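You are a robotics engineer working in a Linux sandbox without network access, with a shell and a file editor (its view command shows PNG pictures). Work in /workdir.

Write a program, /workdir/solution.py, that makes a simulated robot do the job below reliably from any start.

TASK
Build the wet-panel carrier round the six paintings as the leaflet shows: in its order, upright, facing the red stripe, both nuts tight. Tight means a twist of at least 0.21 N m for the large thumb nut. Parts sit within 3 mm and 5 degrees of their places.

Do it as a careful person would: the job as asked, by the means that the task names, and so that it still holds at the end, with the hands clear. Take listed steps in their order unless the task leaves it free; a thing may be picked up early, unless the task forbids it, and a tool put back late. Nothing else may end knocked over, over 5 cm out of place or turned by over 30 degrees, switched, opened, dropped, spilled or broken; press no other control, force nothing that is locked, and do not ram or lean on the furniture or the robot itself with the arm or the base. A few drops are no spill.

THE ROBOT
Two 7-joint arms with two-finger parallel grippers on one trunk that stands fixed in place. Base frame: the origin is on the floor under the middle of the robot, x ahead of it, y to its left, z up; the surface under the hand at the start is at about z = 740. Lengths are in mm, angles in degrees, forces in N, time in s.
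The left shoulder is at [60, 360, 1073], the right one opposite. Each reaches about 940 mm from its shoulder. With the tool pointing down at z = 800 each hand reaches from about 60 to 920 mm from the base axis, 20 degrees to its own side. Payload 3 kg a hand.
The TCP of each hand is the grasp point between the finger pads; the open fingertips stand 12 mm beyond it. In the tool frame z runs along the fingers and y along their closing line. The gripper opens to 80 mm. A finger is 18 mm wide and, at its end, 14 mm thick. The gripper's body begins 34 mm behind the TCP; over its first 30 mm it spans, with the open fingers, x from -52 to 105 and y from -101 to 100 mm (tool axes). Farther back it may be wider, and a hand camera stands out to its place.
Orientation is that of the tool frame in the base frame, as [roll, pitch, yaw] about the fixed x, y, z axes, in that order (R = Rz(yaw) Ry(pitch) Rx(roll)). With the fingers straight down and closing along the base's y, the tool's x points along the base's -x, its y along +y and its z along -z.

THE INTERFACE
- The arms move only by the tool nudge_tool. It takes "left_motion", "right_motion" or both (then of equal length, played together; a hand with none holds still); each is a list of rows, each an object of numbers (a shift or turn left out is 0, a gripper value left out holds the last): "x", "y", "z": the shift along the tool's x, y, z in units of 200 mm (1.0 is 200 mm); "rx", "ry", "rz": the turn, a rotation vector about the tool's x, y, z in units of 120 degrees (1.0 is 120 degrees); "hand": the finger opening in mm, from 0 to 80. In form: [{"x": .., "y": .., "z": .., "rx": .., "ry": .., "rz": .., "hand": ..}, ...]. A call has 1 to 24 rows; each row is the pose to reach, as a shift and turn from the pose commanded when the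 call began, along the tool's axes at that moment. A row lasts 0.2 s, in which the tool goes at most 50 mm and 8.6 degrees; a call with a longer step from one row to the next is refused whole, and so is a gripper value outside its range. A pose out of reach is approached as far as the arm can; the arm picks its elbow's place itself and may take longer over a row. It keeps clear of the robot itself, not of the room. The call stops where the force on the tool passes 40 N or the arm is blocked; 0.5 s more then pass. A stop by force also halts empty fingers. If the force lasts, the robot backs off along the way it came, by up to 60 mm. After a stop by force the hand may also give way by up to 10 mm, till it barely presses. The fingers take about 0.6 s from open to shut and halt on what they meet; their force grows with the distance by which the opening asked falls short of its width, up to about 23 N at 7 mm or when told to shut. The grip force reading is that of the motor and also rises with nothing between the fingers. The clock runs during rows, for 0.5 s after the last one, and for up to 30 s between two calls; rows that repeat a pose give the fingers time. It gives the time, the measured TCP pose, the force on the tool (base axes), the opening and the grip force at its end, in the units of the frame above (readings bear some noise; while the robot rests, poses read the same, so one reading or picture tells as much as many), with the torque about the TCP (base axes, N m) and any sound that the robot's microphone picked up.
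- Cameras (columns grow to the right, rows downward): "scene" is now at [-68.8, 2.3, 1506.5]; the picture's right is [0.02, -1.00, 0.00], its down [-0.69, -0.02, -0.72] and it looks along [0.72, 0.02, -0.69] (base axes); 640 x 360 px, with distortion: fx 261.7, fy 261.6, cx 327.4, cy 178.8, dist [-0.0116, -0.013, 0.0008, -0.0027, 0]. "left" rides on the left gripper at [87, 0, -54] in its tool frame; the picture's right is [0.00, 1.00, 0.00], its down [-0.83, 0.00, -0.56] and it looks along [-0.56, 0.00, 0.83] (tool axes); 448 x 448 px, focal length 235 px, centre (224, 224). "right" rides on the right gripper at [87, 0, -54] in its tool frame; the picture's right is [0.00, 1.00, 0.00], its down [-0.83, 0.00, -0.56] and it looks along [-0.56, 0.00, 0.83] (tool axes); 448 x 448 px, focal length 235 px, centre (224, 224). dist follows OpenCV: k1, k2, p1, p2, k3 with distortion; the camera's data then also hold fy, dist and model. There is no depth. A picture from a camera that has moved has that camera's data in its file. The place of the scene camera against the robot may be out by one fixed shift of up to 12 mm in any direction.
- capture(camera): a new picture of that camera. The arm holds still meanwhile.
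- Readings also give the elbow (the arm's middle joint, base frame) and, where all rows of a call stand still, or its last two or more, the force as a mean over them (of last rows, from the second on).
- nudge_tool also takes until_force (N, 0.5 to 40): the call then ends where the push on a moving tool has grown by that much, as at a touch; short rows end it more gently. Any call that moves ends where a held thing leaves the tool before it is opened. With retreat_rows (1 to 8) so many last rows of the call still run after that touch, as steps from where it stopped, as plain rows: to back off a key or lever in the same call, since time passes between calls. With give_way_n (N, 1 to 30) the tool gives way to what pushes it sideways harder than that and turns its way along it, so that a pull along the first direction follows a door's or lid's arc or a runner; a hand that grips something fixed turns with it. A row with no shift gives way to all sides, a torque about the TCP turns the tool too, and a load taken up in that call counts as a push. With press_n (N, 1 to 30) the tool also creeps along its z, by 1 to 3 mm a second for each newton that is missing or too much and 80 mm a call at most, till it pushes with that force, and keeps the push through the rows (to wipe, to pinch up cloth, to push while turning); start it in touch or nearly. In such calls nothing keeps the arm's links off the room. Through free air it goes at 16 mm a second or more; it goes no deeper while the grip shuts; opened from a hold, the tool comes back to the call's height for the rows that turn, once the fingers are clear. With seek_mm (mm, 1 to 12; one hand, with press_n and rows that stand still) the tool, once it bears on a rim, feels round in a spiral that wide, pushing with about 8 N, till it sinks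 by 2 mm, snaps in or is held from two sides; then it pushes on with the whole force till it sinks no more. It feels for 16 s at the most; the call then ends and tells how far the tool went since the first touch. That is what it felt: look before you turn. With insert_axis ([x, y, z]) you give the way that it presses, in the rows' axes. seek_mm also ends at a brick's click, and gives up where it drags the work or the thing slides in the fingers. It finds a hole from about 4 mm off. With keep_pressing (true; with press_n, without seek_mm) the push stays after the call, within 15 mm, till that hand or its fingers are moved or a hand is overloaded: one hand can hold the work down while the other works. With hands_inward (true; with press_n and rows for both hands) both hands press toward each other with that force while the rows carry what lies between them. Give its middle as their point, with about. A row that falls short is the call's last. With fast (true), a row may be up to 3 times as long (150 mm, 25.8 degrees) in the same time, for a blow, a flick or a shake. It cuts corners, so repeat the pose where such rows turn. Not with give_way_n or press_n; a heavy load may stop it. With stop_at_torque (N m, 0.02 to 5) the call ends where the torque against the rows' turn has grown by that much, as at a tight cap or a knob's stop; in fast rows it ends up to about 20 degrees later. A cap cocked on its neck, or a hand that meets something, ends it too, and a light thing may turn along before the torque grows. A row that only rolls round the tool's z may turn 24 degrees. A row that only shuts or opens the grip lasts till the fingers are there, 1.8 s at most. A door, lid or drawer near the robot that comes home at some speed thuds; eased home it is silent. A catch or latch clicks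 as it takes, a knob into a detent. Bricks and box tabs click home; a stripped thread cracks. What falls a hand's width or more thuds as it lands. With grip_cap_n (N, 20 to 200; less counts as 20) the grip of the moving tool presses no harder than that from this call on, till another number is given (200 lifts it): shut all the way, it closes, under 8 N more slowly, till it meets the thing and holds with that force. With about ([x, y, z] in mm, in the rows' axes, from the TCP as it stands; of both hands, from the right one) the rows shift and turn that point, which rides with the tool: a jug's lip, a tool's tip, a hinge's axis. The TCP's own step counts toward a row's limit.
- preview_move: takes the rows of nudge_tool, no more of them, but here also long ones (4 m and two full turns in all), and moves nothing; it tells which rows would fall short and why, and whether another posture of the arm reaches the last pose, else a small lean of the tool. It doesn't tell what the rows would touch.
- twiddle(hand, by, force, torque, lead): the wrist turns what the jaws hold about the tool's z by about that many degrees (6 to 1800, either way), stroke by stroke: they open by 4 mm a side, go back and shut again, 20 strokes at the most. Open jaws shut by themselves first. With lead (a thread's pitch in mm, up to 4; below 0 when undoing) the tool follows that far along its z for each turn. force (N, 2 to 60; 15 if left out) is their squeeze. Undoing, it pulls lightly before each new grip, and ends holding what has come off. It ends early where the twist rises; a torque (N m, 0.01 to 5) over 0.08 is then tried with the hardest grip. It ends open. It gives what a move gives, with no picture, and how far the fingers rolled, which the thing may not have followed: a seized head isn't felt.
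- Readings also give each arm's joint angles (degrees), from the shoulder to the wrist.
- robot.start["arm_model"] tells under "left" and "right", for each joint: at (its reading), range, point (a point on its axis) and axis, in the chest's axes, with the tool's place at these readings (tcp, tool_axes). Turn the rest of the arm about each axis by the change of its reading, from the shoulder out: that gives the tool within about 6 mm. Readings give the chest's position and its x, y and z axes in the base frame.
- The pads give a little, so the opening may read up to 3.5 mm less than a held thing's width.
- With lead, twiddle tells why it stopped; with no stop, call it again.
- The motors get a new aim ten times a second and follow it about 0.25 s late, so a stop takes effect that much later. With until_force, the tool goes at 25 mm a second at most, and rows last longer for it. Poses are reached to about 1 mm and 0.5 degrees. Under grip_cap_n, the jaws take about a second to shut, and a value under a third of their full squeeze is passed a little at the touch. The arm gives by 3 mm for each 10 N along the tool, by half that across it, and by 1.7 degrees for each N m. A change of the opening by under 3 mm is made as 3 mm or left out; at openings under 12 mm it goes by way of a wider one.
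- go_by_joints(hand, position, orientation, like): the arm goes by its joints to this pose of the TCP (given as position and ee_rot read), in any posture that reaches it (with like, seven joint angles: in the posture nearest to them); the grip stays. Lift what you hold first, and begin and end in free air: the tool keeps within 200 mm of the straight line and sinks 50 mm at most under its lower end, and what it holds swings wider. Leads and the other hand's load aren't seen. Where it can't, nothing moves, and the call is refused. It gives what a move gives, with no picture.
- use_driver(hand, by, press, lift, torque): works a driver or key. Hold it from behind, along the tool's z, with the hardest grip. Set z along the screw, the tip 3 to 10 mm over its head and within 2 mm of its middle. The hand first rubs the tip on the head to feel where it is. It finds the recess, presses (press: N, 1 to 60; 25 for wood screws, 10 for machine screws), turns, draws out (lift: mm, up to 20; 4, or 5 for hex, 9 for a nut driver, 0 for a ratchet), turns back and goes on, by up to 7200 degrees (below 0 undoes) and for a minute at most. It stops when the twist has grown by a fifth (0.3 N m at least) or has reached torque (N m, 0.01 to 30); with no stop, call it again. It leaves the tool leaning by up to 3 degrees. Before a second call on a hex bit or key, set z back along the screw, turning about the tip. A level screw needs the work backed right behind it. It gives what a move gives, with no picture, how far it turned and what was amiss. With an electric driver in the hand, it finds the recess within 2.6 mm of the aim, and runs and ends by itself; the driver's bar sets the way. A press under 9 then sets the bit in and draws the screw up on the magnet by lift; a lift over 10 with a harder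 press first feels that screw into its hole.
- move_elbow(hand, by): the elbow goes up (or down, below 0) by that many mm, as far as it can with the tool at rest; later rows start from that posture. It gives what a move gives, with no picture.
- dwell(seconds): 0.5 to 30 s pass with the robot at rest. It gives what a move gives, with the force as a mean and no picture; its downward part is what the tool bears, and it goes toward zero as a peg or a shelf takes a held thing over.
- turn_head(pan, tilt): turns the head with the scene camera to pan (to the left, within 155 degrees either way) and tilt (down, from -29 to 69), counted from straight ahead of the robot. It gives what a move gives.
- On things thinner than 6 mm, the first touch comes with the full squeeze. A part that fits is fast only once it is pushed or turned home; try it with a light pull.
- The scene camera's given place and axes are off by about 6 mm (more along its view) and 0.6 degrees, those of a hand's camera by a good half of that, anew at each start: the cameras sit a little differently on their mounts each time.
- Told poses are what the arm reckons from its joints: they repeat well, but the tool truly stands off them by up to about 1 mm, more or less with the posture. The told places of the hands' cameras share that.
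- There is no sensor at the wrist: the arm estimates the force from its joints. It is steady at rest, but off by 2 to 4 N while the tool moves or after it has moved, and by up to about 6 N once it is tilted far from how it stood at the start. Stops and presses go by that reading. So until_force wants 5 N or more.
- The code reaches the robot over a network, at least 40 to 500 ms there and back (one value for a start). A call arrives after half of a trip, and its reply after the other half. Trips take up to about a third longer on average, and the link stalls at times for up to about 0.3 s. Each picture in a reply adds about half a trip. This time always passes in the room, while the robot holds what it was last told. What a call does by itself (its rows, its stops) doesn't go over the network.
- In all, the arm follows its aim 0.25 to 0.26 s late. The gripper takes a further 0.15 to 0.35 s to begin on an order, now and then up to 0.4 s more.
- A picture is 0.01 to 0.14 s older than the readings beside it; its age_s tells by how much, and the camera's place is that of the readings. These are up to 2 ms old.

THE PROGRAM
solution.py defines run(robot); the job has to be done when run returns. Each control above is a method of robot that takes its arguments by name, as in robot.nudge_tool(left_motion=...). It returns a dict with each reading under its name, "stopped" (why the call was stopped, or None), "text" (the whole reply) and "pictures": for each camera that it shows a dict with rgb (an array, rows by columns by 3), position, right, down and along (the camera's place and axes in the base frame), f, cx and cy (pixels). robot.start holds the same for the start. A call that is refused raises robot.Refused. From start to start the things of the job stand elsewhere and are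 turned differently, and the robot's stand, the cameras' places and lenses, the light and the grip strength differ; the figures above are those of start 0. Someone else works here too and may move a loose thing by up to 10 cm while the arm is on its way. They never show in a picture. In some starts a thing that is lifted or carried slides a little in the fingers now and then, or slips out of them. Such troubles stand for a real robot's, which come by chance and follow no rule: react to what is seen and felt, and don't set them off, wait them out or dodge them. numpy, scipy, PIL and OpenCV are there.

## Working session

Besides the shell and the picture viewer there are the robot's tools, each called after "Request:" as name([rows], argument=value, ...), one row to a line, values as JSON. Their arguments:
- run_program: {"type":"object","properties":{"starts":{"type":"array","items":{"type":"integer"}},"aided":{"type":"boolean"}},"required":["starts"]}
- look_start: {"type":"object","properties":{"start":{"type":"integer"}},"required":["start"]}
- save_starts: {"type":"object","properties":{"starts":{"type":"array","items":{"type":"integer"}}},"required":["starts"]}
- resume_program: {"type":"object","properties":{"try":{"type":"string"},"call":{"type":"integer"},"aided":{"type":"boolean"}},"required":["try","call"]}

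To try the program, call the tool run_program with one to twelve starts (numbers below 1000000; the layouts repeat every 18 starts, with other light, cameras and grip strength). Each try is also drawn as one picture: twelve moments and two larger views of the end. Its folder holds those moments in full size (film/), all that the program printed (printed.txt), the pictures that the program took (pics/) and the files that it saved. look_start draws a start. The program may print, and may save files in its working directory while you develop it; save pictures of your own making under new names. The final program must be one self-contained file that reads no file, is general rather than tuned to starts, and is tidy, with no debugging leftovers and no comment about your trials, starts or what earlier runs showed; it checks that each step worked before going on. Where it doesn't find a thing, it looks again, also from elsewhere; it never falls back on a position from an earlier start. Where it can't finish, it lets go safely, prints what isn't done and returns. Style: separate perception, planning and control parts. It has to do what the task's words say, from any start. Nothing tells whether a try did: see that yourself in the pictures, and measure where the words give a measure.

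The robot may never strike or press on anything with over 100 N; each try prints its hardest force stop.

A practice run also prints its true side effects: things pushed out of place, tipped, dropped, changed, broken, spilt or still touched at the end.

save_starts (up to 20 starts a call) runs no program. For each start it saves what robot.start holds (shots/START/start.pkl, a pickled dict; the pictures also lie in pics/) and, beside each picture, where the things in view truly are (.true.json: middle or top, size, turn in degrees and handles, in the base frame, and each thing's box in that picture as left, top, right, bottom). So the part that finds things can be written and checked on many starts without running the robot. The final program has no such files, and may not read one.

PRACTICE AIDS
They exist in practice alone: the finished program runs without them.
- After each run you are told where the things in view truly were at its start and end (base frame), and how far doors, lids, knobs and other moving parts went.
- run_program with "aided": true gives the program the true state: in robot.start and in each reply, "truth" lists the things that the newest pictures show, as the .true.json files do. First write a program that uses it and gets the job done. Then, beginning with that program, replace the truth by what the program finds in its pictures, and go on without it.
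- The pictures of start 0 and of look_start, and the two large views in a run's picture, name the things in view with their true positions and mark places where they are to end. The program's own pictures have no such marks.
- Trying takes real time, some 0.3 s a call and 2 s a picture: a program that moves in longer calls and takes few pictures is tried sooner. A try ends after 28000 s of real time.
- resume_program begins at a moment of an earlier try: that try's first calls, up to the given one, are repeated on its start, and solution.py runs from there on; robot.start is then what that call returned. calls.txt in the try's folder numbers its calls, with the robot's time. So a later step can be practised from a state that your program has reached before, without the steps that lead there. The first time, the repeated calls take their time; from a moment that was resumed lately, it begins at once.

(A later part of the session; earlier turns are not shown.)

View /workdir/tmp/a.png

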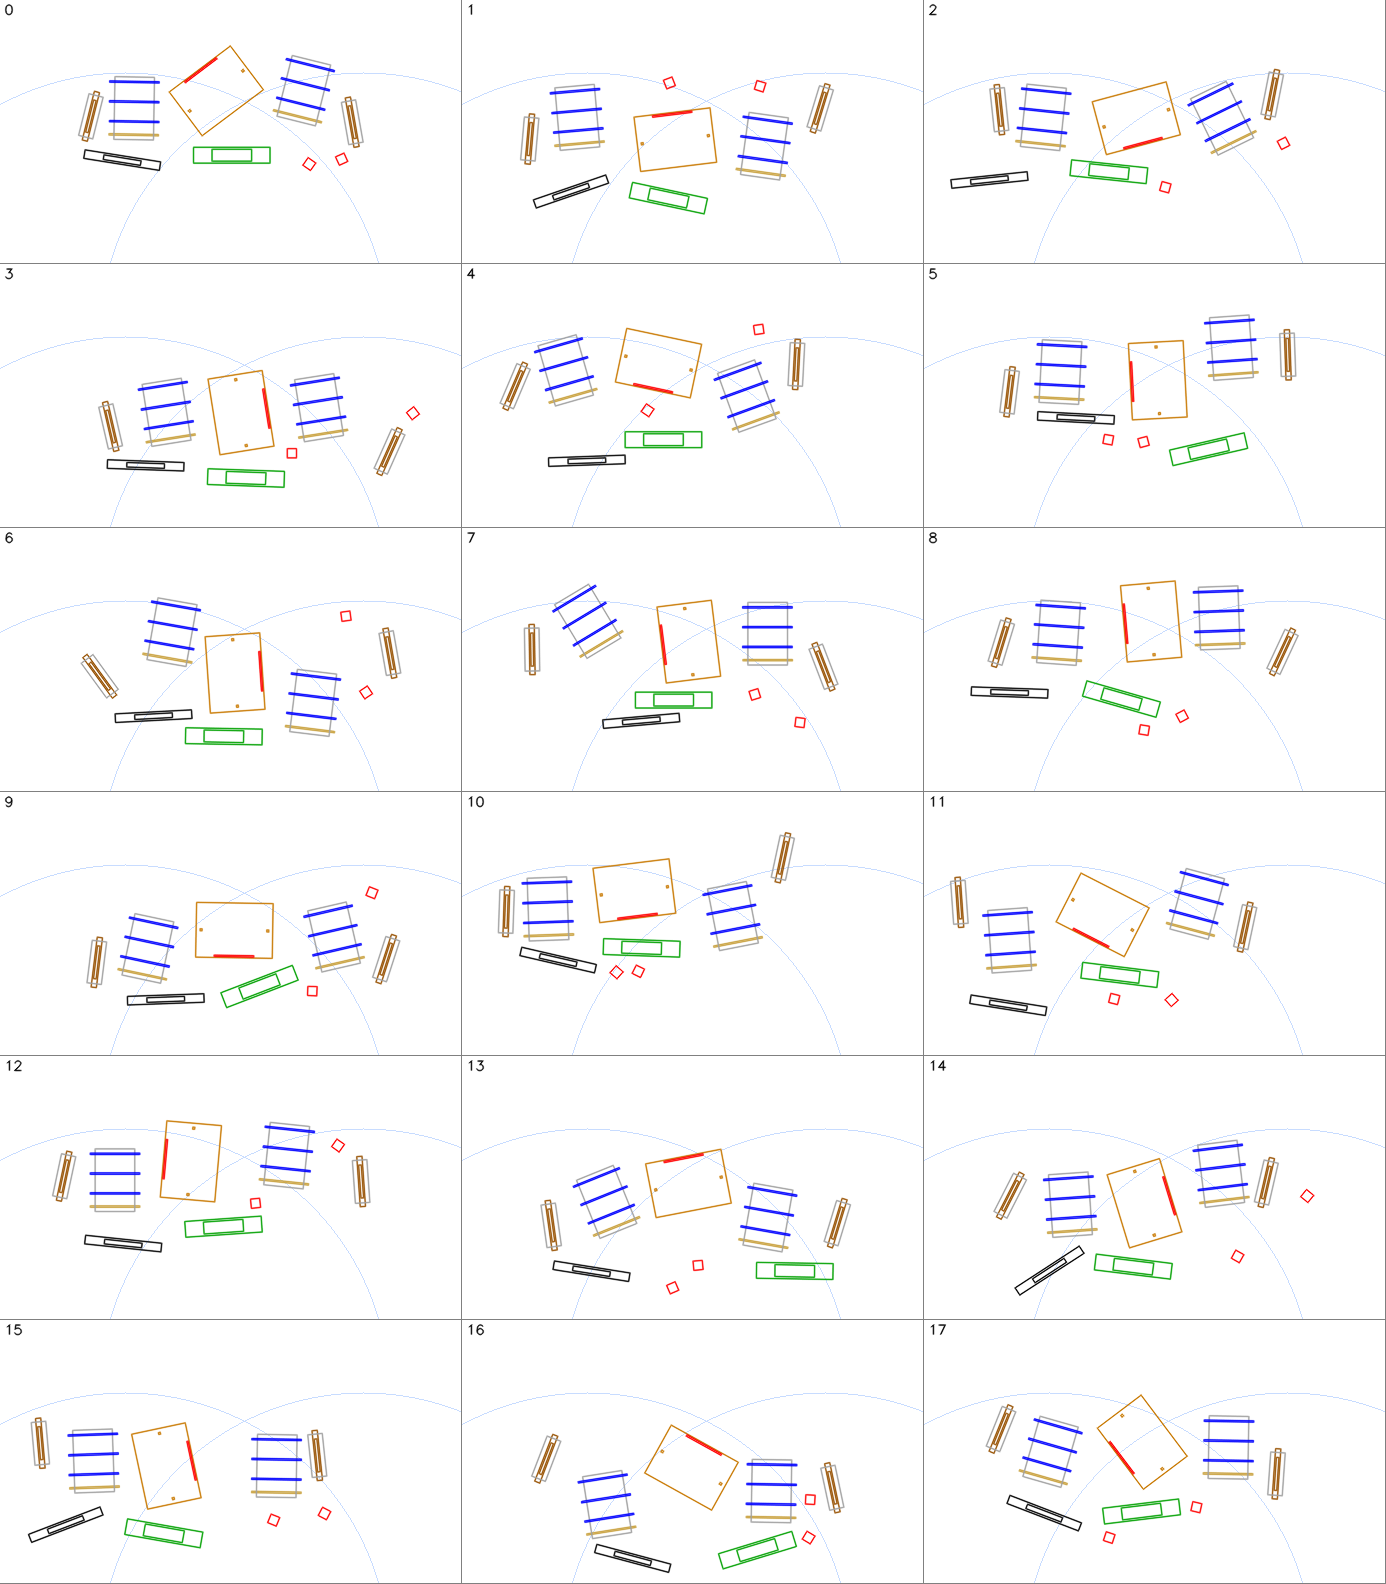

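```bash
cd /workdir && ls -la . src dev && wc -l src/* dev/*.py && cat src/a_model.py
```

```text
.:
total 96
drwxr-xr-x 10 agent agent  4096 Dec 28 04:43 .
drwxr-xr-x 22 root  root   4096 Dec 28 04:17 ..
drwxr-xr-x  2 agent agent  4096 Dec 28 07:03 __pycache__
drwxr-xr-x  3 agent agent  4096 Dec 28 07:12 dev
drwxr-xr-x  2 agent agent  4096 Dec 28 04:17 pics
drwxr-xr-x 30 agent agent  4096 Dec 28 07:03 runs
drwxr-xr-x 29 agent agent  4096 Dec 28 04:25 shots
-rw-r--r--  1 agent agent 55055 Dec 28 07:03 solution.py
drwxr-xr-x  2 agent agent  4096 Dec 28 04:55 src
drwxr-xr-x  3 agent agent  4096 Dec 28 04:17 start0
drwxr-xr-x  2 agent agent  4096 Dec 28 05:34 tmp

dev:
total 156
drwxr-xr-x  3 agent agent 4096 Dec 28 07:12 .
drwxr-xr-x 10 agent agent 4096 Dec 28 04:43 ..
drwxr-xr-x  2 agent agent 4096 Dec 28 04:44 __pycache__
-rw-r--r--  1 agent agent  409 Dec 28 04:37 e1.py
-rw-r--r--  1 agent agent  445 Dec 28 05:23 e10.py
-rw-r--r--  1 agent agent  731 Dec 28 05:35 e11.py
-rw-r--r--  1 agent agent  805 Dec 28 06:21 e12.py
-rw-r--r--  1 agent agent 1720 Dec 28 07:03 e13.py
-rw-r--r--  1 agent agent 1441 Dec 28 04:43 e2.py
-rw-r--r--  1 agent agent  918 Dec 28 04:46 e3.py
-rw-r--r--  1 agent agent 1183 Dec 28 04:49 e4.py
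-rw-r--r--  1 agent agent 2945 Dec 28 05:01 e5.py
-rw-r--r--  1 agent agent 1239 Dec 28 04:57 e6.py
-rw-r--r--  1 agent agent 1692 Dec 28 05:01 e7.py
-rw-r--r--  1 agent agent 1912 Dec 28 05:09 e8.py
-rw-r--r--  1 agent agent 1684 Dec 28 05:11 e9.py
-rw-r--r--  1 agent agent 5940 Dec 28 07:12 h.py
-rwxr-xr-x  1 agent agent  142 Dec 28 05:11 lg.sh
-rw-r--r--  1 agent agent 3012 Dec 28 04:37 lib0.py
-rwxr-xr-x  1 agent agent  106 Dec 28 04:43 mk.sh
-rw-r--r--  1 agent agent  503 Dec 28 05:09 ov.py
-rw-r--r--  1 agent agent  850 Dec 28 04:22 sheet.py
-rw-r--r--  1 agent agent  580 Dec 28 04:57 show.py
-rw-r--r--  1 agent agent 1127 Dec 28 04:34 t1.py
-rw-r--r--  1 agent agent  494 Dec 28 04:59 t10.py
-rw-r--r--  1 agent agent  303 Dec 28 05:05 t11.py
-rw-r--r--  1 agent agent 1026 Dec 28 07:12 t12.py
-rw-r--r--  1 agent agent 3111 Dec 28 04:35 t2.py
-rw-r--r--  1 agent agent 1135 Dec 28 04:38 t3.py
-rw-r--r--  1 agent agent  189 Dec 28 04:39 t4.py
-rw-r--r--  1 agent agent  459 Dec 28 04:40 t5.py
-rw-r--r--  1 agent agent  158 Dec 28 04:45 t6.py
-rw-r--r--  1 agent agent  748 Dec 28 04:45 t7.py
-rw-r--r--  1 agent agent 1005 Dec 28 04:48 t8.py
-rw-r--r--  1 agent agent  332 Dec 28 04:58 t9.py
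-rw-r--r--  1 agent agent  269 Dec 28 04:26 truth.py
-rw-r--r--  1 agent agent 4546 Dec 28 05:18 x.py

src:
total 56
drwxr-xr-x  2 agent agent  4096 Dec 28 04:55 .
drwxr-xr-x 10 agent agent  4096 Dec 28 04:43 ..
-rw-r--r--  1 agent agent 11334 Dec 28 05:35 a_model.py
-rw-r--r--  1 agent agent 13453 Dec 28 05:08 b_vision.py
-rw-r--r--  1 agent agent 11343 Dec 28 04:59 d_geometry.py
-rw-r--r--  1 agent agent  6552 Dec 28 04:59 f_control.py
  290 src/a_model.py
  264 src/b_vision.py
  219 src/d_geometry.py
  136 src/f_control.py
    9 dev/e1.py
    4 dev/e10.py
    9 dev/e11.py
    9 dev/e12.py
   24 dev/e13.py
   26 dev/e2.py
   15 dev/e3.py
   19 dev/e4.py
   43 dev/e5.py
   19 dev/e6.py
   23 dev/e7.py
   30 dev/e8.py
   21 dev/e9.py
  111 dev/h.py
   54 dev/lib0.py
    9 dev/ov.py
   18 dev/sheet.py
   11 dev/show.py
   23 dev/t1.py
    7 dev/t10.py
    5 dev/t11.py
   17 dev/t12.py
   48 dev/t2.py
   19 dev/t3.py
    5 dev/t4.py
    8 dev/t5.py
    3 dev/t6.py
   16 dev/t7.py
   16 dev/t8.py
    5 dev/t9.py
    8 dev/truth.py
   73 dev/x.py
 1616 total
"""Builds the wet-panel carrier round its six paintings, as the leaflet shows.

Parts of the program:
  models      the shapes of the parts and of the hand
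  perception  finds the parts in pictures and fits their poses to the edges seen
  planning    reach, clearance and the choice of grips and of the place to work at
  control     arm and gripper moves
  the job     the leaflet's steps, each one checked before the next begins

Lengths are in mm and angles in degrees, unless a name or a comment says otherwise.
"""
import itertools

import cv2
import numpy as np
from scipy.ndimage import gaussian_filter1d, map_coordinates
from scipy.optimize import linear_sum_assignment
from scipy.spatial import cKDTree
from scipy.spatial.transform import Rotation

# =====================================================================================
# Models
# =====================================================================================

X, Y, Z = np.eye(3)
HANDS = ("left", "right")
TABLE = 740.0


def unit(v):
    return v / np.linalg.norm(v, axis=-1, keepdims=True)


def wrap(angle, period=360.0):
    return (angle + period / 2) % period - period / 2


def frame(x=0.0, y=0.0, z=0.0, yaw=0.0, pitch=0.0, roll=0.0):
    pose = np.eye(4)
    pose[:3, :3] = Rotation.from_euler("xyz", [roll, pitch, yaw], degrees=True).as_matrix()
    pose[:3, 3] = x, y, z
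    return pose


def from_twist(twist):
    """Pose from a shift and a rotation vector (degrees)."""
    pose = np.eye(4)
    pose[:3, :3] = Rotation.from_rotvec(twist[3:], degrees=True).as_matrix()
    pose[:3, 3] = twist[:3]
    return pose


def to_twist(pose):
    return np.r_[pose[:3, 3], Rotation.from_matrix(pose[:3, :3]).as_rotvec(degrees=True)]


def inverse(pose):
    back = np.eye(4)
    back[:3, :3] = pose[:3, :3].T
    back[:3, 3] = -pose[:3, :3].T @ pose[:3, 3]
    return back


def apply(pose, points):
    return np.asarray(points, float) @ pose[:3, :3].T + pose[:3, 3]


def yaw_of(pose):
    return np.degrees(np.arctan2(pose[1, 0], pose[0, 0]))


def tilt_of(pose):
    """Angle between a part's own upward axis and the vertical."""
    return np.degrees(np.arccos(np.clip(pose[2, 2], -1, 1)))


def raised(pose, height):
    return frame(z=height) @ pose


class Shape:
    """A part as solid boxes, which hide things, and short pieces of edge, which show in pictures.

    A piece has a middle, a direction, a length, the way to its darker side if that is
    known, and a radius if it is the axis of a round bar, of which the outline shows.
    """

    PIECE = 11.0

    def __init__(self):
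        self.boxes = np.zeros((0, 2, 3))
        self.pieces = np.zeros((0, 11))
        self.outer = None

    def solid(self, low, high):
        self.boxes = np.concatenate([self.boxes, [np.sort([low, high], axis=0)]])
        return self

    def edge(self, start, end, dark=(0, 0, 0), radius=0.0):
        start, end = np.array(start, float), np.array(end, float)
        length = np.linalg.norm(end - start)
        count = int(np.ceil(length / self.PIECE))
        rows = [np.r_[start + (end - start) * (i + 0.5) / count, (end - start) / length, length / count, dark, radius]
                for i in range(count)]
        self.pieces = np.vstack([self.pieces, rows])
        return self

    def outline(self, corners, dark_inside=False):
        corners = np.array(corners, float)
        for start, end in zip(corners, np.roll(corners, -1, axis=0)):
            self.edge(start, end, unit(corners.mean(0) - (start + end) / 2) * dark_inside)
        return self

    def rectangle(self, x0, x1, y0, y1, z, dark_inside=False):
        return self.outline([(x0, y0, z), (x1, y0, z), (x1, y1, z), (x0, y1, z)], dark_inside)

    def circle(self, x, y, z, radius, count, dark_inside=False):
        angles = np.arange(count) * 2 * np.pi / count
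        reach = radius * (1 + 1 / np.cos(np.pi / count)) / 2
        return self.outline([(x + reach * np.cos(a), y + reach * np.sin(a), z) for a in angles], dark_inside)

    def block(self, x0, x1, y0, y1, z0, z1):
        self.solid((x0, y0, z0), (x1, y1, z1))
        self.rectangle(x0, x1, y0, y1, z0).rectangle(x0, x1, y0, y1, z1)
        for x, y in itertools.product((x0, x1), (y0, y1)):
            self.edge((x, y, z0), (x, y, z1))
        return self

    def round_bar(self, start, end, radius):
        return self.edge(start, end, radius=radius).edge(start, end, radius=-radius)

    def within(self, *boxes):
        """Sets the boxes that a hand has to keep clear of, where they differ from the solid ones."""
        self.outer = np.array(boxes, float)
        return self

    @property
    def hull(self):
        return self.boxes if self.outer is None else self.outer

    @property
    def bounds(self):
        return self.boxes[:, 0].min(0), self.boxes[:, 1].max(0)


# Each part has its origin in the middle of the face that it stands on. The floor's stripe and the
# painted side of a panel look along -y, the grooves of a wall along +x.
FLOOR_TOP = 15.0
ROD_X, ROD_TOP = 101.0, 153.0
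WALL_X = 77.6
WALL_HEIGHT, TENON = 108.0, 9.0
GROOVE_Y = 63.0 - 18.0 * np.arange(8)
GROOVE_WIDTH, GROOVE_MOUTH, GROOVE_DEPTH = 4.9, 6.2, 6.0
PAINTING_HEIGHT, GUARD_HEIGHT = 100.0, 36.0
BAR_HEIGHT, BAR_PAD, PLATE_HEIGHT, HANDLE_HEIGHT, NUT_HEIGHT = 12.0, 4.0, 5.0, 55.0, 14.0
GRIP_RADIUS, GRIP_HEIGHT = 6.2, 46.5
STAND_HEIGHT = 16.0
SLOT_Y, SLOT_FLOOR = (-80.0, -40.0, 20.0, 80.0), 5.0


def floor_shape():
    shape = Shape().block(-116, 116, -83, 83, 0, FLOOR_TOP)
    for side in (-1, 1):
        shape.rectangle(side * WALL_X - 4.35, side * WALL_X + 4.35, -50.3, 50.3, FLOOR_TOP, dark_inside=True)
        shape.solid((side * ROD_X - 2.1, -2.1, FLOOR_TOP), (side * ROD_X + 2.1, 2.1, ROD_TOP))
        shape.round_bar((side * ROD_X, 0, FLOOR_TOP), (side * ROD_X, 0, ROD_TOP - 2), 3.0)
    shape.edge((-60, -74, FLOOR_TOP), (60, -74, FLOOR_TOP), dark=-Y)
    return shape.within(shape.boxes[0], *[((x - 3, -3, 0), (x + 3, 3, ROD_TOP)) for x in (-ROD_X, ROD_X)])


def wall_shape():
    root = 8 - GROOVE_DEPTH
    shape = Shape().solid((-8, -76, 0), (root, 76, WALL_HEIGHT)).block(-4, 4, -50, 50, -TENON, 0)
    limits = np.r_[-76, np.sort(np.r_[GROOVE_Y - GROOVE_WIDTH / 2, GROOVE_Y + GROOVE_WIDTH / 2]), 76]
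    for z in (0, WALL_HEIGHT):
        shape.edge((-8, -76, z), (-8, 76, z)).edge((-8, -76, z), (8, -76, z)).edge((-8, 76, z), (8, 76, z))
    for y in (-76, 76):
        shape.edge((-8, y, 0), (-8, y, WALL_HEIGHT))
    for y0, y1 in limits.reshape(-1, 2):
        shape.solid((root, y0, 0), (8, y1, WALL_HEIGHT))
        shape.edge((8, y0, 0), (8, y1, 0)).edge((8, y0, WALL_HEIGHT), (8, y1, WALL_HEIGHT))
        for y, outward in ((y0, -Y), (y1, Y)):
            shape.edge((8, y, 0), (8, y, WALL_HEIGHT))
            if abs(y) < 76:
                lip = y - outward[1] * (GROOVE_MOUTH - GROOVE_WIDTH) / 2
                shape.edge((root, lip, WALL_HEIGHT), (8, lip, WALL_HEIGHT), dark=outward)
    for y in GROOVE_Y:
        shape.edge((root, y - GROOVE_WIDTH / 2, WALL_HEIGHT), (root, y + GROOVE_WIDTH / 2, WALL_HEIGHT), dark=X)
    return shape.within(((-8, -76, 0), (8, 76, WALL_HEIGHT)), ((-4, -50, -TENON), (4, 50, 0)))


def bar_shape():
    shape = Shape().block(-116, 116, -24, 24, BAR_PAD, BAR_HEIGHT).solid((-60, -18, 0), (60, 18, BAR_PAD))
    for side in (-1, 1):
        shape.circle(side * ROD_X, 0, BAR_HEIGHT, 3.8, 8)
    return shape


def handle_shape():
    shape = Shape().block(-116, 116, -13, 13, 0, PLATE_HEIGHT)
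    axis = GRIP_HEIGHT
    shape.round_bar((-34, 0, axis), (34, 0, axis), GRIP_RADIUS).solid((-50, -4.9, axis - 4.9), (50, 4.9, axis + 4.9))
    for side in (-1, 1):
        shape.circle(side * ROD_X, 0, PLATE_HEIGHT, 3.8, 8)
        shape.solid((side * 44, -6, PLATE_HEIGHT), (side * 57, 6, axis))
    return shape.within(shape.boxes[0], ((-57, -7, 0), (57, 7, HANDLE_HEIGHT)))


def nut_shape():
    shape = Shape().solid((-12.8, -5.3, 0), (12.8, 5.3, NUT_HEIGHT)).solid((-5.3, -12.8, 0), (5.3, 12.8, NUT_HEIGHT))
    shape.solid((-9.8, -9.8, 0), (9.8, 9.8, NUT_HEIGHT))
    shape.circle(0, 0, NUT_HEIGHT, 3.0, 8, dark_inside=True).circle(0, 0, NUT_HEIGHT, 13.8, 16).circle(0, 0, 4, 13.8, 16)
    return shape.round_bar((0, 0, 5), (0, 0, NUT_HEIGHT - 1), 14.0).within(((-14, -14, 0), (14, 14, NUT_HEIGHT)))


SHAPES = {
    "floor": floor_shape(),
    "wall": wall_shape(),
    "guard": Shape().block(-75, 75, -2, 2, 0, GUARD_HEIGHT),
    "painting": Shape().block(-75, 75, -2, 2, 0, PAINTING_HEIGHT),
    "bar": bar_shape(),
    "handle": handle_shape(),
    "nut": nut_shape(),
    "stand": Shape().block(-22, 22, -65, 65, 0, STAND_HEIGHT),
    "rack": Shape().block(-60, 60, -95, 95, 0, 20),
}

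# The hand camera in the tool frame: picture's right, picture's down, line of sight, place.
CAMERA_MOUNT = np.array([[0, -0.8274, -0.5616, 86.6], [1, 0, 0, 0], [0, -0.5616, 0.8274, -53.6], [0, 0, 0, 1]])


def finger_boxes(gap):
    """The two fingers in the tool frame: pads, sloping shanks and roots."""
    boxes = []
    for side in (-1, 1):
        for half, inner, outer, top, bottom in ((9.2, 0, 14.5, -8, 12), (10, 4, 21, -16, -6), (11, 8, 28, -25, -14), (13, 8, 38, -46, -23)):
            boxes.append(np.sort([(-half, side * (gap / 2 + inner), top), (half, side * (gap / 2 + outer), bottom)], 0))
    return np.array(boxes)


# Palm (lower and upper), wrist, camera and the camera's strut.
PALM_BOXES = np.array([[(-21, -102, -60), (21, 102, -34)], [(-28, -102, -104), (28, 102, -60)],
                       [(-48, -66, -215), (48, 66, -104)], [(74, -16, -86), (113, 16, -46)],
                       [(25, -8, -102), (90, 8, -62)]], float)


class Posed:
    """Something whose pose can be fitted by twists about its own axes, or about its parent's if it is held."""

    held = False

    def shift(self, twist):
        self.pose = from_twist(twist) @ self.pose if self.held else self.pose @ from_twist(twist)

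    def shift_since(self, pose):
        return to_twist(self.pose @ inverse(pose) if self.held else inverse(pose) @ self.pose)


class Part(Posed):
    """A thing on the table: its pose counts from its parent, which is another part, a hand's name or None."""

    def __init__(self, kind, pose, parent=None, name=None):
        self.kind, self.shape, self.pose, self.parent = kind, SHAPES[kind], pose, parent
        self.name = name or kind

    def world(self, tools=None):
        """Pose in the base frame; tools gives the poses of the hands by name."""
        if self.parent is None:
            return self.pose
        if isinstance(self.parent, Part):
            return self.parent.world(tools) @ self.pose
        return tools[self.parent] @ self.pose

    def attach(self, parent, tools=None):
        """Let the part ride with another parent from now on, where it is."""
        pose = self.world(tools)
        self.parent, self.pose = parent, np.eye(4)
        self.pose = inverse(self.world(tools)) @ pose

    @property
    def held(self):
        return self.parent in HANDS

    @property
    def holder(self):
        """The name of the hand that carries the part, or None."""
        return self.parent.holder if isinstance(self.parent, Part) else self.parent

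    def rides_on(self, other):
        return self is other or (isinstance(self.parent, Part) and self.parent.rides_on(other))
```

```bash
cd /workdir && cat src/b_vision.py
```

```text
# =====================================================================================
# Perception: fitting poses to edges
# =====================================================================================

class Camera(Posed):
    """What has been learnt about how a camera sits on its mount, as a pose in its told frame."""

    def __init__(self, name):
        self.name, self.pose = name, np.eye(4)


class View(Posed):
    """One picture, with the state of both hands at its time."""

    def __init__(self, camera, picture, tools, gaps):
        self.camera, self.tools, self.gaps = camera, dict(tools), dict(gaps)
        self.focal = np.array([picture["f"], picture.get("fy", picture["f"])], float)
        self.centre = np.array([picture["cx"], picture["cy"]], float) - 0.5
        rgb = np.asarray(picture["rgb"])
        if "dist" in picture:
            matrix = np.array([[self.focal[0], 0, self.centre[0]], [0, self.focal[1], self.centre[1]], [0, 0, 1]])
            rgb = cv2.undistort(rgb, matrix, np.asarray(picture["dist"], float))
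        self.rgb = rgb.astype(np.float32)
        self.size = np.array(rgb.shape[1::-1])
        self.told = camera_pose(picture)
        self.pose = np.eye(4)
        self.free = np.ones(rgb.shape[:2], bool)
        if camera.name in HANDS:
            self.tools[camera.name] = self.told @ inverse(CAMERA_MOUNT)
            self._mask_fingers()

    @property
    def eye(self):
        """The camera's pose: as told, with the mount's correction and this picture's own."""
        return self.told @ self.camera.pose @ self.pose

    def project(self, points, eye=None):
        local = apply(inverse(self.eye if eye is None else eye), points)
        depth = np.maximum(local[..., 2], 1.0)
        return local[..., :2] / depth[..., None] * self.focal + self.centre, depth

    def shows(self, pixels, margin=3):
        inside = ((pixels >= margin) & (pixels < self.size - 1 - margin)).all(-1)
        index = np.where(inside[..., None], np.round(pixels), 0).astype(int)
        return inside & self.free[index[..., 1], index[..., 0]]

    def sample(self, pixels, image=None):
        flat = np.asarray(pixels, np.float32).reshape(len(pixels), -1, 2)
        values = cv2.remap(self.rgb if image is None else image, flat[..., 0], flat[..., 1], cv2.INTER_LINEAR,
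                           borderMode=cv2.BORDER_REPLICATE)
        return values.reshape(pixels.shape[:-1] + values.shape[2:])

    def _mask_fingers(self):
        mask = np.zeros(self.free.shape, np.uint8)
        for box in finger_boxes(self.gaps[self.camera.name]):
            pixels, _ = self.project(box_corners(box), CAMERA_MOUNT @ self.camera.pose)
            cv2.fillConvexPoly(mask, cv2.convexHull(np.round(pixels).astype(np.int32)), 1)
        mask[-40:] = 1
        self.free = cv2.dilate(mask, np.ones((7, 7), np.uint8)) == 0


def camera_pose(picture):
    pose = np.eye(4)
    pose[:3, :3] = Rotation.from_matrix(np.column_stack([picture[k] for k in ("right", "down", "along")])).as_matrix()
    pose[:3, 3] = picture["position"]
    return pose


def box_corners(box):
    return np.array(list(itertools.product(*box.T)))


def hidden(points, view, parts):
    """Which of the points lie behind a part or behind the other hand."""
    solids = [(part.world(view.tools), part.shape.boxes) for part in parts]
    solids += [(view.tools[hand], np.concatenate([finger_boxes(view.gaps[hand]), PALM_BOXES]))
               for hand in HANDS if hand != view.camera.name]
    blocked = np.zeros(len(points), bool)
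    for pose, boxes in solids:
        back = inverse(pose)
        start = apply(back, points)
        ray = apply(back, view.eye[:3, 3]) - start
        ray[np.abs(ray) < 1e-6] = 1e-6
        hull = np.array([[boxes[:, 0].min(0), boxes[:, 1].max(0)]])
        near = np.flatnonzero(crosses(start, ray, hull) & ~blocked)
        blocked[near] = crosses(start[near], ray[near], boxes + [[0.15], [-0.15]])
    return blocked


def crosses(start, ray, boxes):
    ends = (boxes[None] - start[:, None, None]) / ray[:, None, None]
    enter, leave = ends.min(2).max(2), ends.max(2).min(2)
    return ((enter < leave) & (leave > 0) & (enter < 1)).any(1)


class Edges:
    """The pieces of edge that a view should show, and the contrast found across each of them."""

    STEP = 0.5

    def __init__(self, view, parts, scene, reach):
        self.view, self.parts = view, parts
        eye = view.eye[:3, 3]
        columns = []
        for index, part in enumerate(parts):
            pose, pieces = part.world(view.tools), part.shape.pieces
            middle, along = apply(pose, pieces[:, :3]), pieces[:, 3:6] @ pose[:3, :3].T
            middle += pieces[:, 10:] * unit(np.cross(along, eye - middle) + 1e-9)
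            columns.append(np.c_[middle, along * pieces[:, 6:7], pieces[:, 7:10] @ pose[:3, :3].T,
                                 apply(inverse(pose), middle), np.full(len(pieces), index)])
        table = np.vstack(columns)
        pixel, depth = view.project(table[:, :3])
        span = view.project(table[:, :3] + table[:, 3:6] / 2)[0] - view.project(table[:, :3] - table[:, 3:6] / 2)[0]
        length = np.linalg.norm(span, axis=1)
        keep = np.flatnonzero((depth > 25) & (length > 1.5) & view.shows(pixel - span * 0.4) & view.shows(pixel + span * 0.4))
        for shift in (-0.3, 0.3):
            keep = keep[~hidden(table[keep, :3] + shift * table[keep, 3:6], view, scene)]
        table, self.pixel, span, length = table[keep], pixel[keep], span[keep], length[keep]
        self.local, self.owner = table[:, 9:12], table[:, 12].astype(int)
        self.normal = span[:, ::-1] * [1, -1] / length[:, None]
        self.offsets = np.arange(-reach, reach + 0.1, self.STEP)
        self.weight = np.minimum(length / 8, 1.0)
        self.contrast = np.zeros((len(keep), len(self.offsets)))
        if len(keep):
            self.weight *= np.where(self._crowded(), 0.15, 1.0)
            darker = ((view.project(table[:, :3] + table[:, 6:9])[0] - self.pixel) * self.normal).sum(1)
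            self.contrast = self._contrast(span, np.sign(np.round(darker, 2)))

    def _crowded(self):
        """Pieces that run so close beside another that the two blur into one."""
        first, second = cKDTree(self.pixel).query_pairs(9.0, output_type="ndarray").T
        across = np.abs(((self.pixel[first] - self.pixel[second]) * self.normal[first]).sum(1))
        close = (np.abs((self.normal[first] * self.normal[second]).sum(1)) > 0.95) & (across < 2.6) & (across > 0.15)
        crowded = np.zeros(len(self.pixel), bool)
        crowded[first[close]] = crowded[second[close]] = True
        return crowded

    def _contrast(self, span, darker):
        offsets = np.arange(self.offsets[0] - 2.5, self.offsets[-1] + 2.6, self.STEP)
        grid = (self.pixel[:, None, None] + offsets[None, :, None, None] * self.normal[:, None, None]
                + np.linspace(-0.38, 0.38, 7)[None, None, :, None] * span[:, None, None])
        profile = self.view.sample(grid).mean(2)
        slope = gaussian_filter1d(profile, 0.6 / self.STEP, axis=1, order=1)[:, 5:-5] / self.STEP
        light, warm, green = np.moveaxis(slope @ OPPONENT, -1, 0)
        contrast = np.sqrt(light ** 2 + warm ** 2 + green ** 2)
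        contrast *= np.where(light * darker[:, None] > 0, 0.2, 1.0)
        return contrast * np.sqrt(150 / (profile.mean((1, 2))[:, None] + 25))

    def misfit(self):
        """Where the pieces are now expected, as offsets from where they were looked for, and in the room."""
        points = np.zeros_like(self.local)
        for index, part in enumerate(self.parts):
            mine = self.owner == index
            points[mine] = apply(part.world(self.view.tools), self.local[mine])
        return ((self.view.project(points)[0] - self.pixel) * self.normal).sum(1), points

    def jacobian(self, points, item):
        """Change of those offsets with a twist of a part, a camera's mount or a view."""
        view, eye = self.view, self.view.eye
        local = apply(inverse(eye), points)
        scaled = self.normal * view.focal / local[:, 2:]
        gradient = np.c_[scaled, -(scaled * local[:, :2]).sum(1) / local[:, 2]] @ eye[:3, :3].T
        if isinstance(item, Part):
            pose = view.tools[item.parent] if item.held else item.world(view.tools)
            gradient *= np.array([part.rides_on(item) for part in self.parts])[self.owner][:, None]
        else:
            pose = eye
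            gradient *= -float(item is view or item is view.camera)
        return np.c_[gradient @ pose[:3, :3], np.radians(np.cross(points - pose[:3, 3], gradient)) @ pose[:3, :3]]

    def nearest(self, expected, tolerance):
        """Offset and sureness of the edge in the picture that best answers each piece."""
        contrast = self.contrast
        peak = (contrast[:, 1:-1] >= contrast[:, :-2]) & (contrast[:, 1:-1] > contrast[:, 2:])
        closeness = np.exp(-0.5 * ((self.offsets[1:-1] - expected[:, None]) / tolerance) ** 2)
        best = np.argmax(peak * np.sqrt(contrast[:, 1:-1]) * sureness(contrast[:, 1:-1]) * closeness, axis=1) + 1
        rows = np.arange(len(best))
        before, at, after = (contrast[rows, best + k] for k in (-1, 0, 1))
        fine = np.clip(0.5 * (after - before) / np.maximum(2 * at - before - after, 1e-6), -0.5, 0.5)
        return self.offsets[best] + fine * self.STEP, sureness(at) * peak[rows, best - 1]


OPPONENT = np.array([[0.33, 0.8, 0.6], [0.34, 0.0, -1.2], [0.33, -0.8, 0.6]], np.float32)


def sureness(contrast):
    return contrast ** 2 / (contrast ** 2 + 25.0)


def moving_parts(scene, items):
    return [part for part in scene if any(part.rides_on(item) for item in items)]


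def search(views, scene, part, spans, steps):
    """Moves the part to the best pose on a grid of twists in its own frame."""
    axes = [np.arange(-round(span / step), round(span / step) + 1) * step if span else [0.0]
            for span, step in zip(spans, steps)]
    twists = np.array(list(itertools.product(*axes)), np.float32)
    total = np.zeros(len(twists))
    for view in views:
        probe = Edges(view, moving_parts(scene, [part]), scene, 1)
        if not len(probe.pixel):
            continue
        rates = np.abs(probe.jacobian(probe.misfit()[1], part))
        edges = Edges(view, probe.parts, scene, int(np.clip(np.percentile(rates @ spans, 90) + 2, 4, 45)))
        rates = edges.jacobian(edges.misfit()[1], part).astype(np.float32) / edges.STEP
        blur = max(np.median(np.abs(rates) @ (np.array(steps) * (np.array(spans) > 0))) * 0.25, 0.7)
        answer = gaussian_filter1d(sureness(edges.contrast / 1.5), blur, axis=1)
        answer = (answer - answer.mean(1, keepdims=True)) * edges.weight[:, None]
        answer[:, [0, -1]] = 0
        last = answer.shape[1] - 1
        for piece, rate in zip(answer, rates):
            total += piece[np.clip(twists @ rate + (last / 2 + 0.5), 0, last).astype(int)]
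    part.shift(twists[np.argmax(total - 1e-6 * np.abs(twists).sum(1))].astype(float))


def refine(views, scene, freedoms, steady=(), tolerances=(2.0, 1.0, 0.7)):
    """Fits poses to the edges. freedoms gives, for each part, camera or view, how far its six values may be off.

    Parts in steady are taken as known and help to place the cameras.
    Returns the standard error left in each of those values.
    """
    items = list(freedoms)
    parts = moving_parts(scene, [item for item in items if isinstance(item, Part)] + list(steady))
    starts = [item.pose for item in items]
    spread = np.concatenate([freedoms[item] for item in items]).astype(float)
    loose = spread > 0
    prior = 1 / spread[loose] ** 2
    for tolerance in tolerances:
        all_edges = [Edges(view, parts, scene, int(2.5 * tolerance + 2)) for view in views]
        for _ in range(3):
            matrix = np.diag(prior)
            vector = -prior * np.concatenate([item.shift_since(start) for start, item in zip(starts, items)])[loose]
            for edges in all_edges:
                if not len(edges.pixel):
                    continue
                expected, points = edges.misfit()
                found, sure = edges.nearest(expected, tolerance * 1.5)
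                error = found - expected
                weight = edges.weight * sure / (1 + (error / (0.7 * tolerance)) ** 2) ** 2 / 0.5 ** 2
                rates = np.hstack([edges.jacobian(points, item) for item in items])[:, loose]
                matrix += rates.T @ (rates * weight[:, None])
                vector += rates.T @ (weight * error)
            step = np.zeros(len(spread))
            step[loose] = np.linalg.solve(matrix, vector)
            for item, twist in zip(items, step.reshape(-1, 6)):
                item.shift(twist)
    errors = np.zeros(len(spread))
    errors[loose] = np.sqrt(np.diag(np.linalg.inv(matrix)))
    return dict(zip(items, errors.reshape(-1, 6)))


def support(views, scene, part):
    """The share of a part's edges that the views bear out, and how many pieces of edge they should show."""
    agreed = expected = 0.0
    for view in views:
        edges = Edges(view, [part], scene, 3)
        if len(edges.pixel):
            found, sure = edges.nearest(np.zeros(len(edges.pixel)), 1.0)
            agreed += (edges.weight * np.minimum(1.4 * sure, 1) * np.exp(-0.5 * (found / 0.8) ** 2)).sum()
            expected += edges.weight.sum()
    return agreed / max(expected, 1.0), expected
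```

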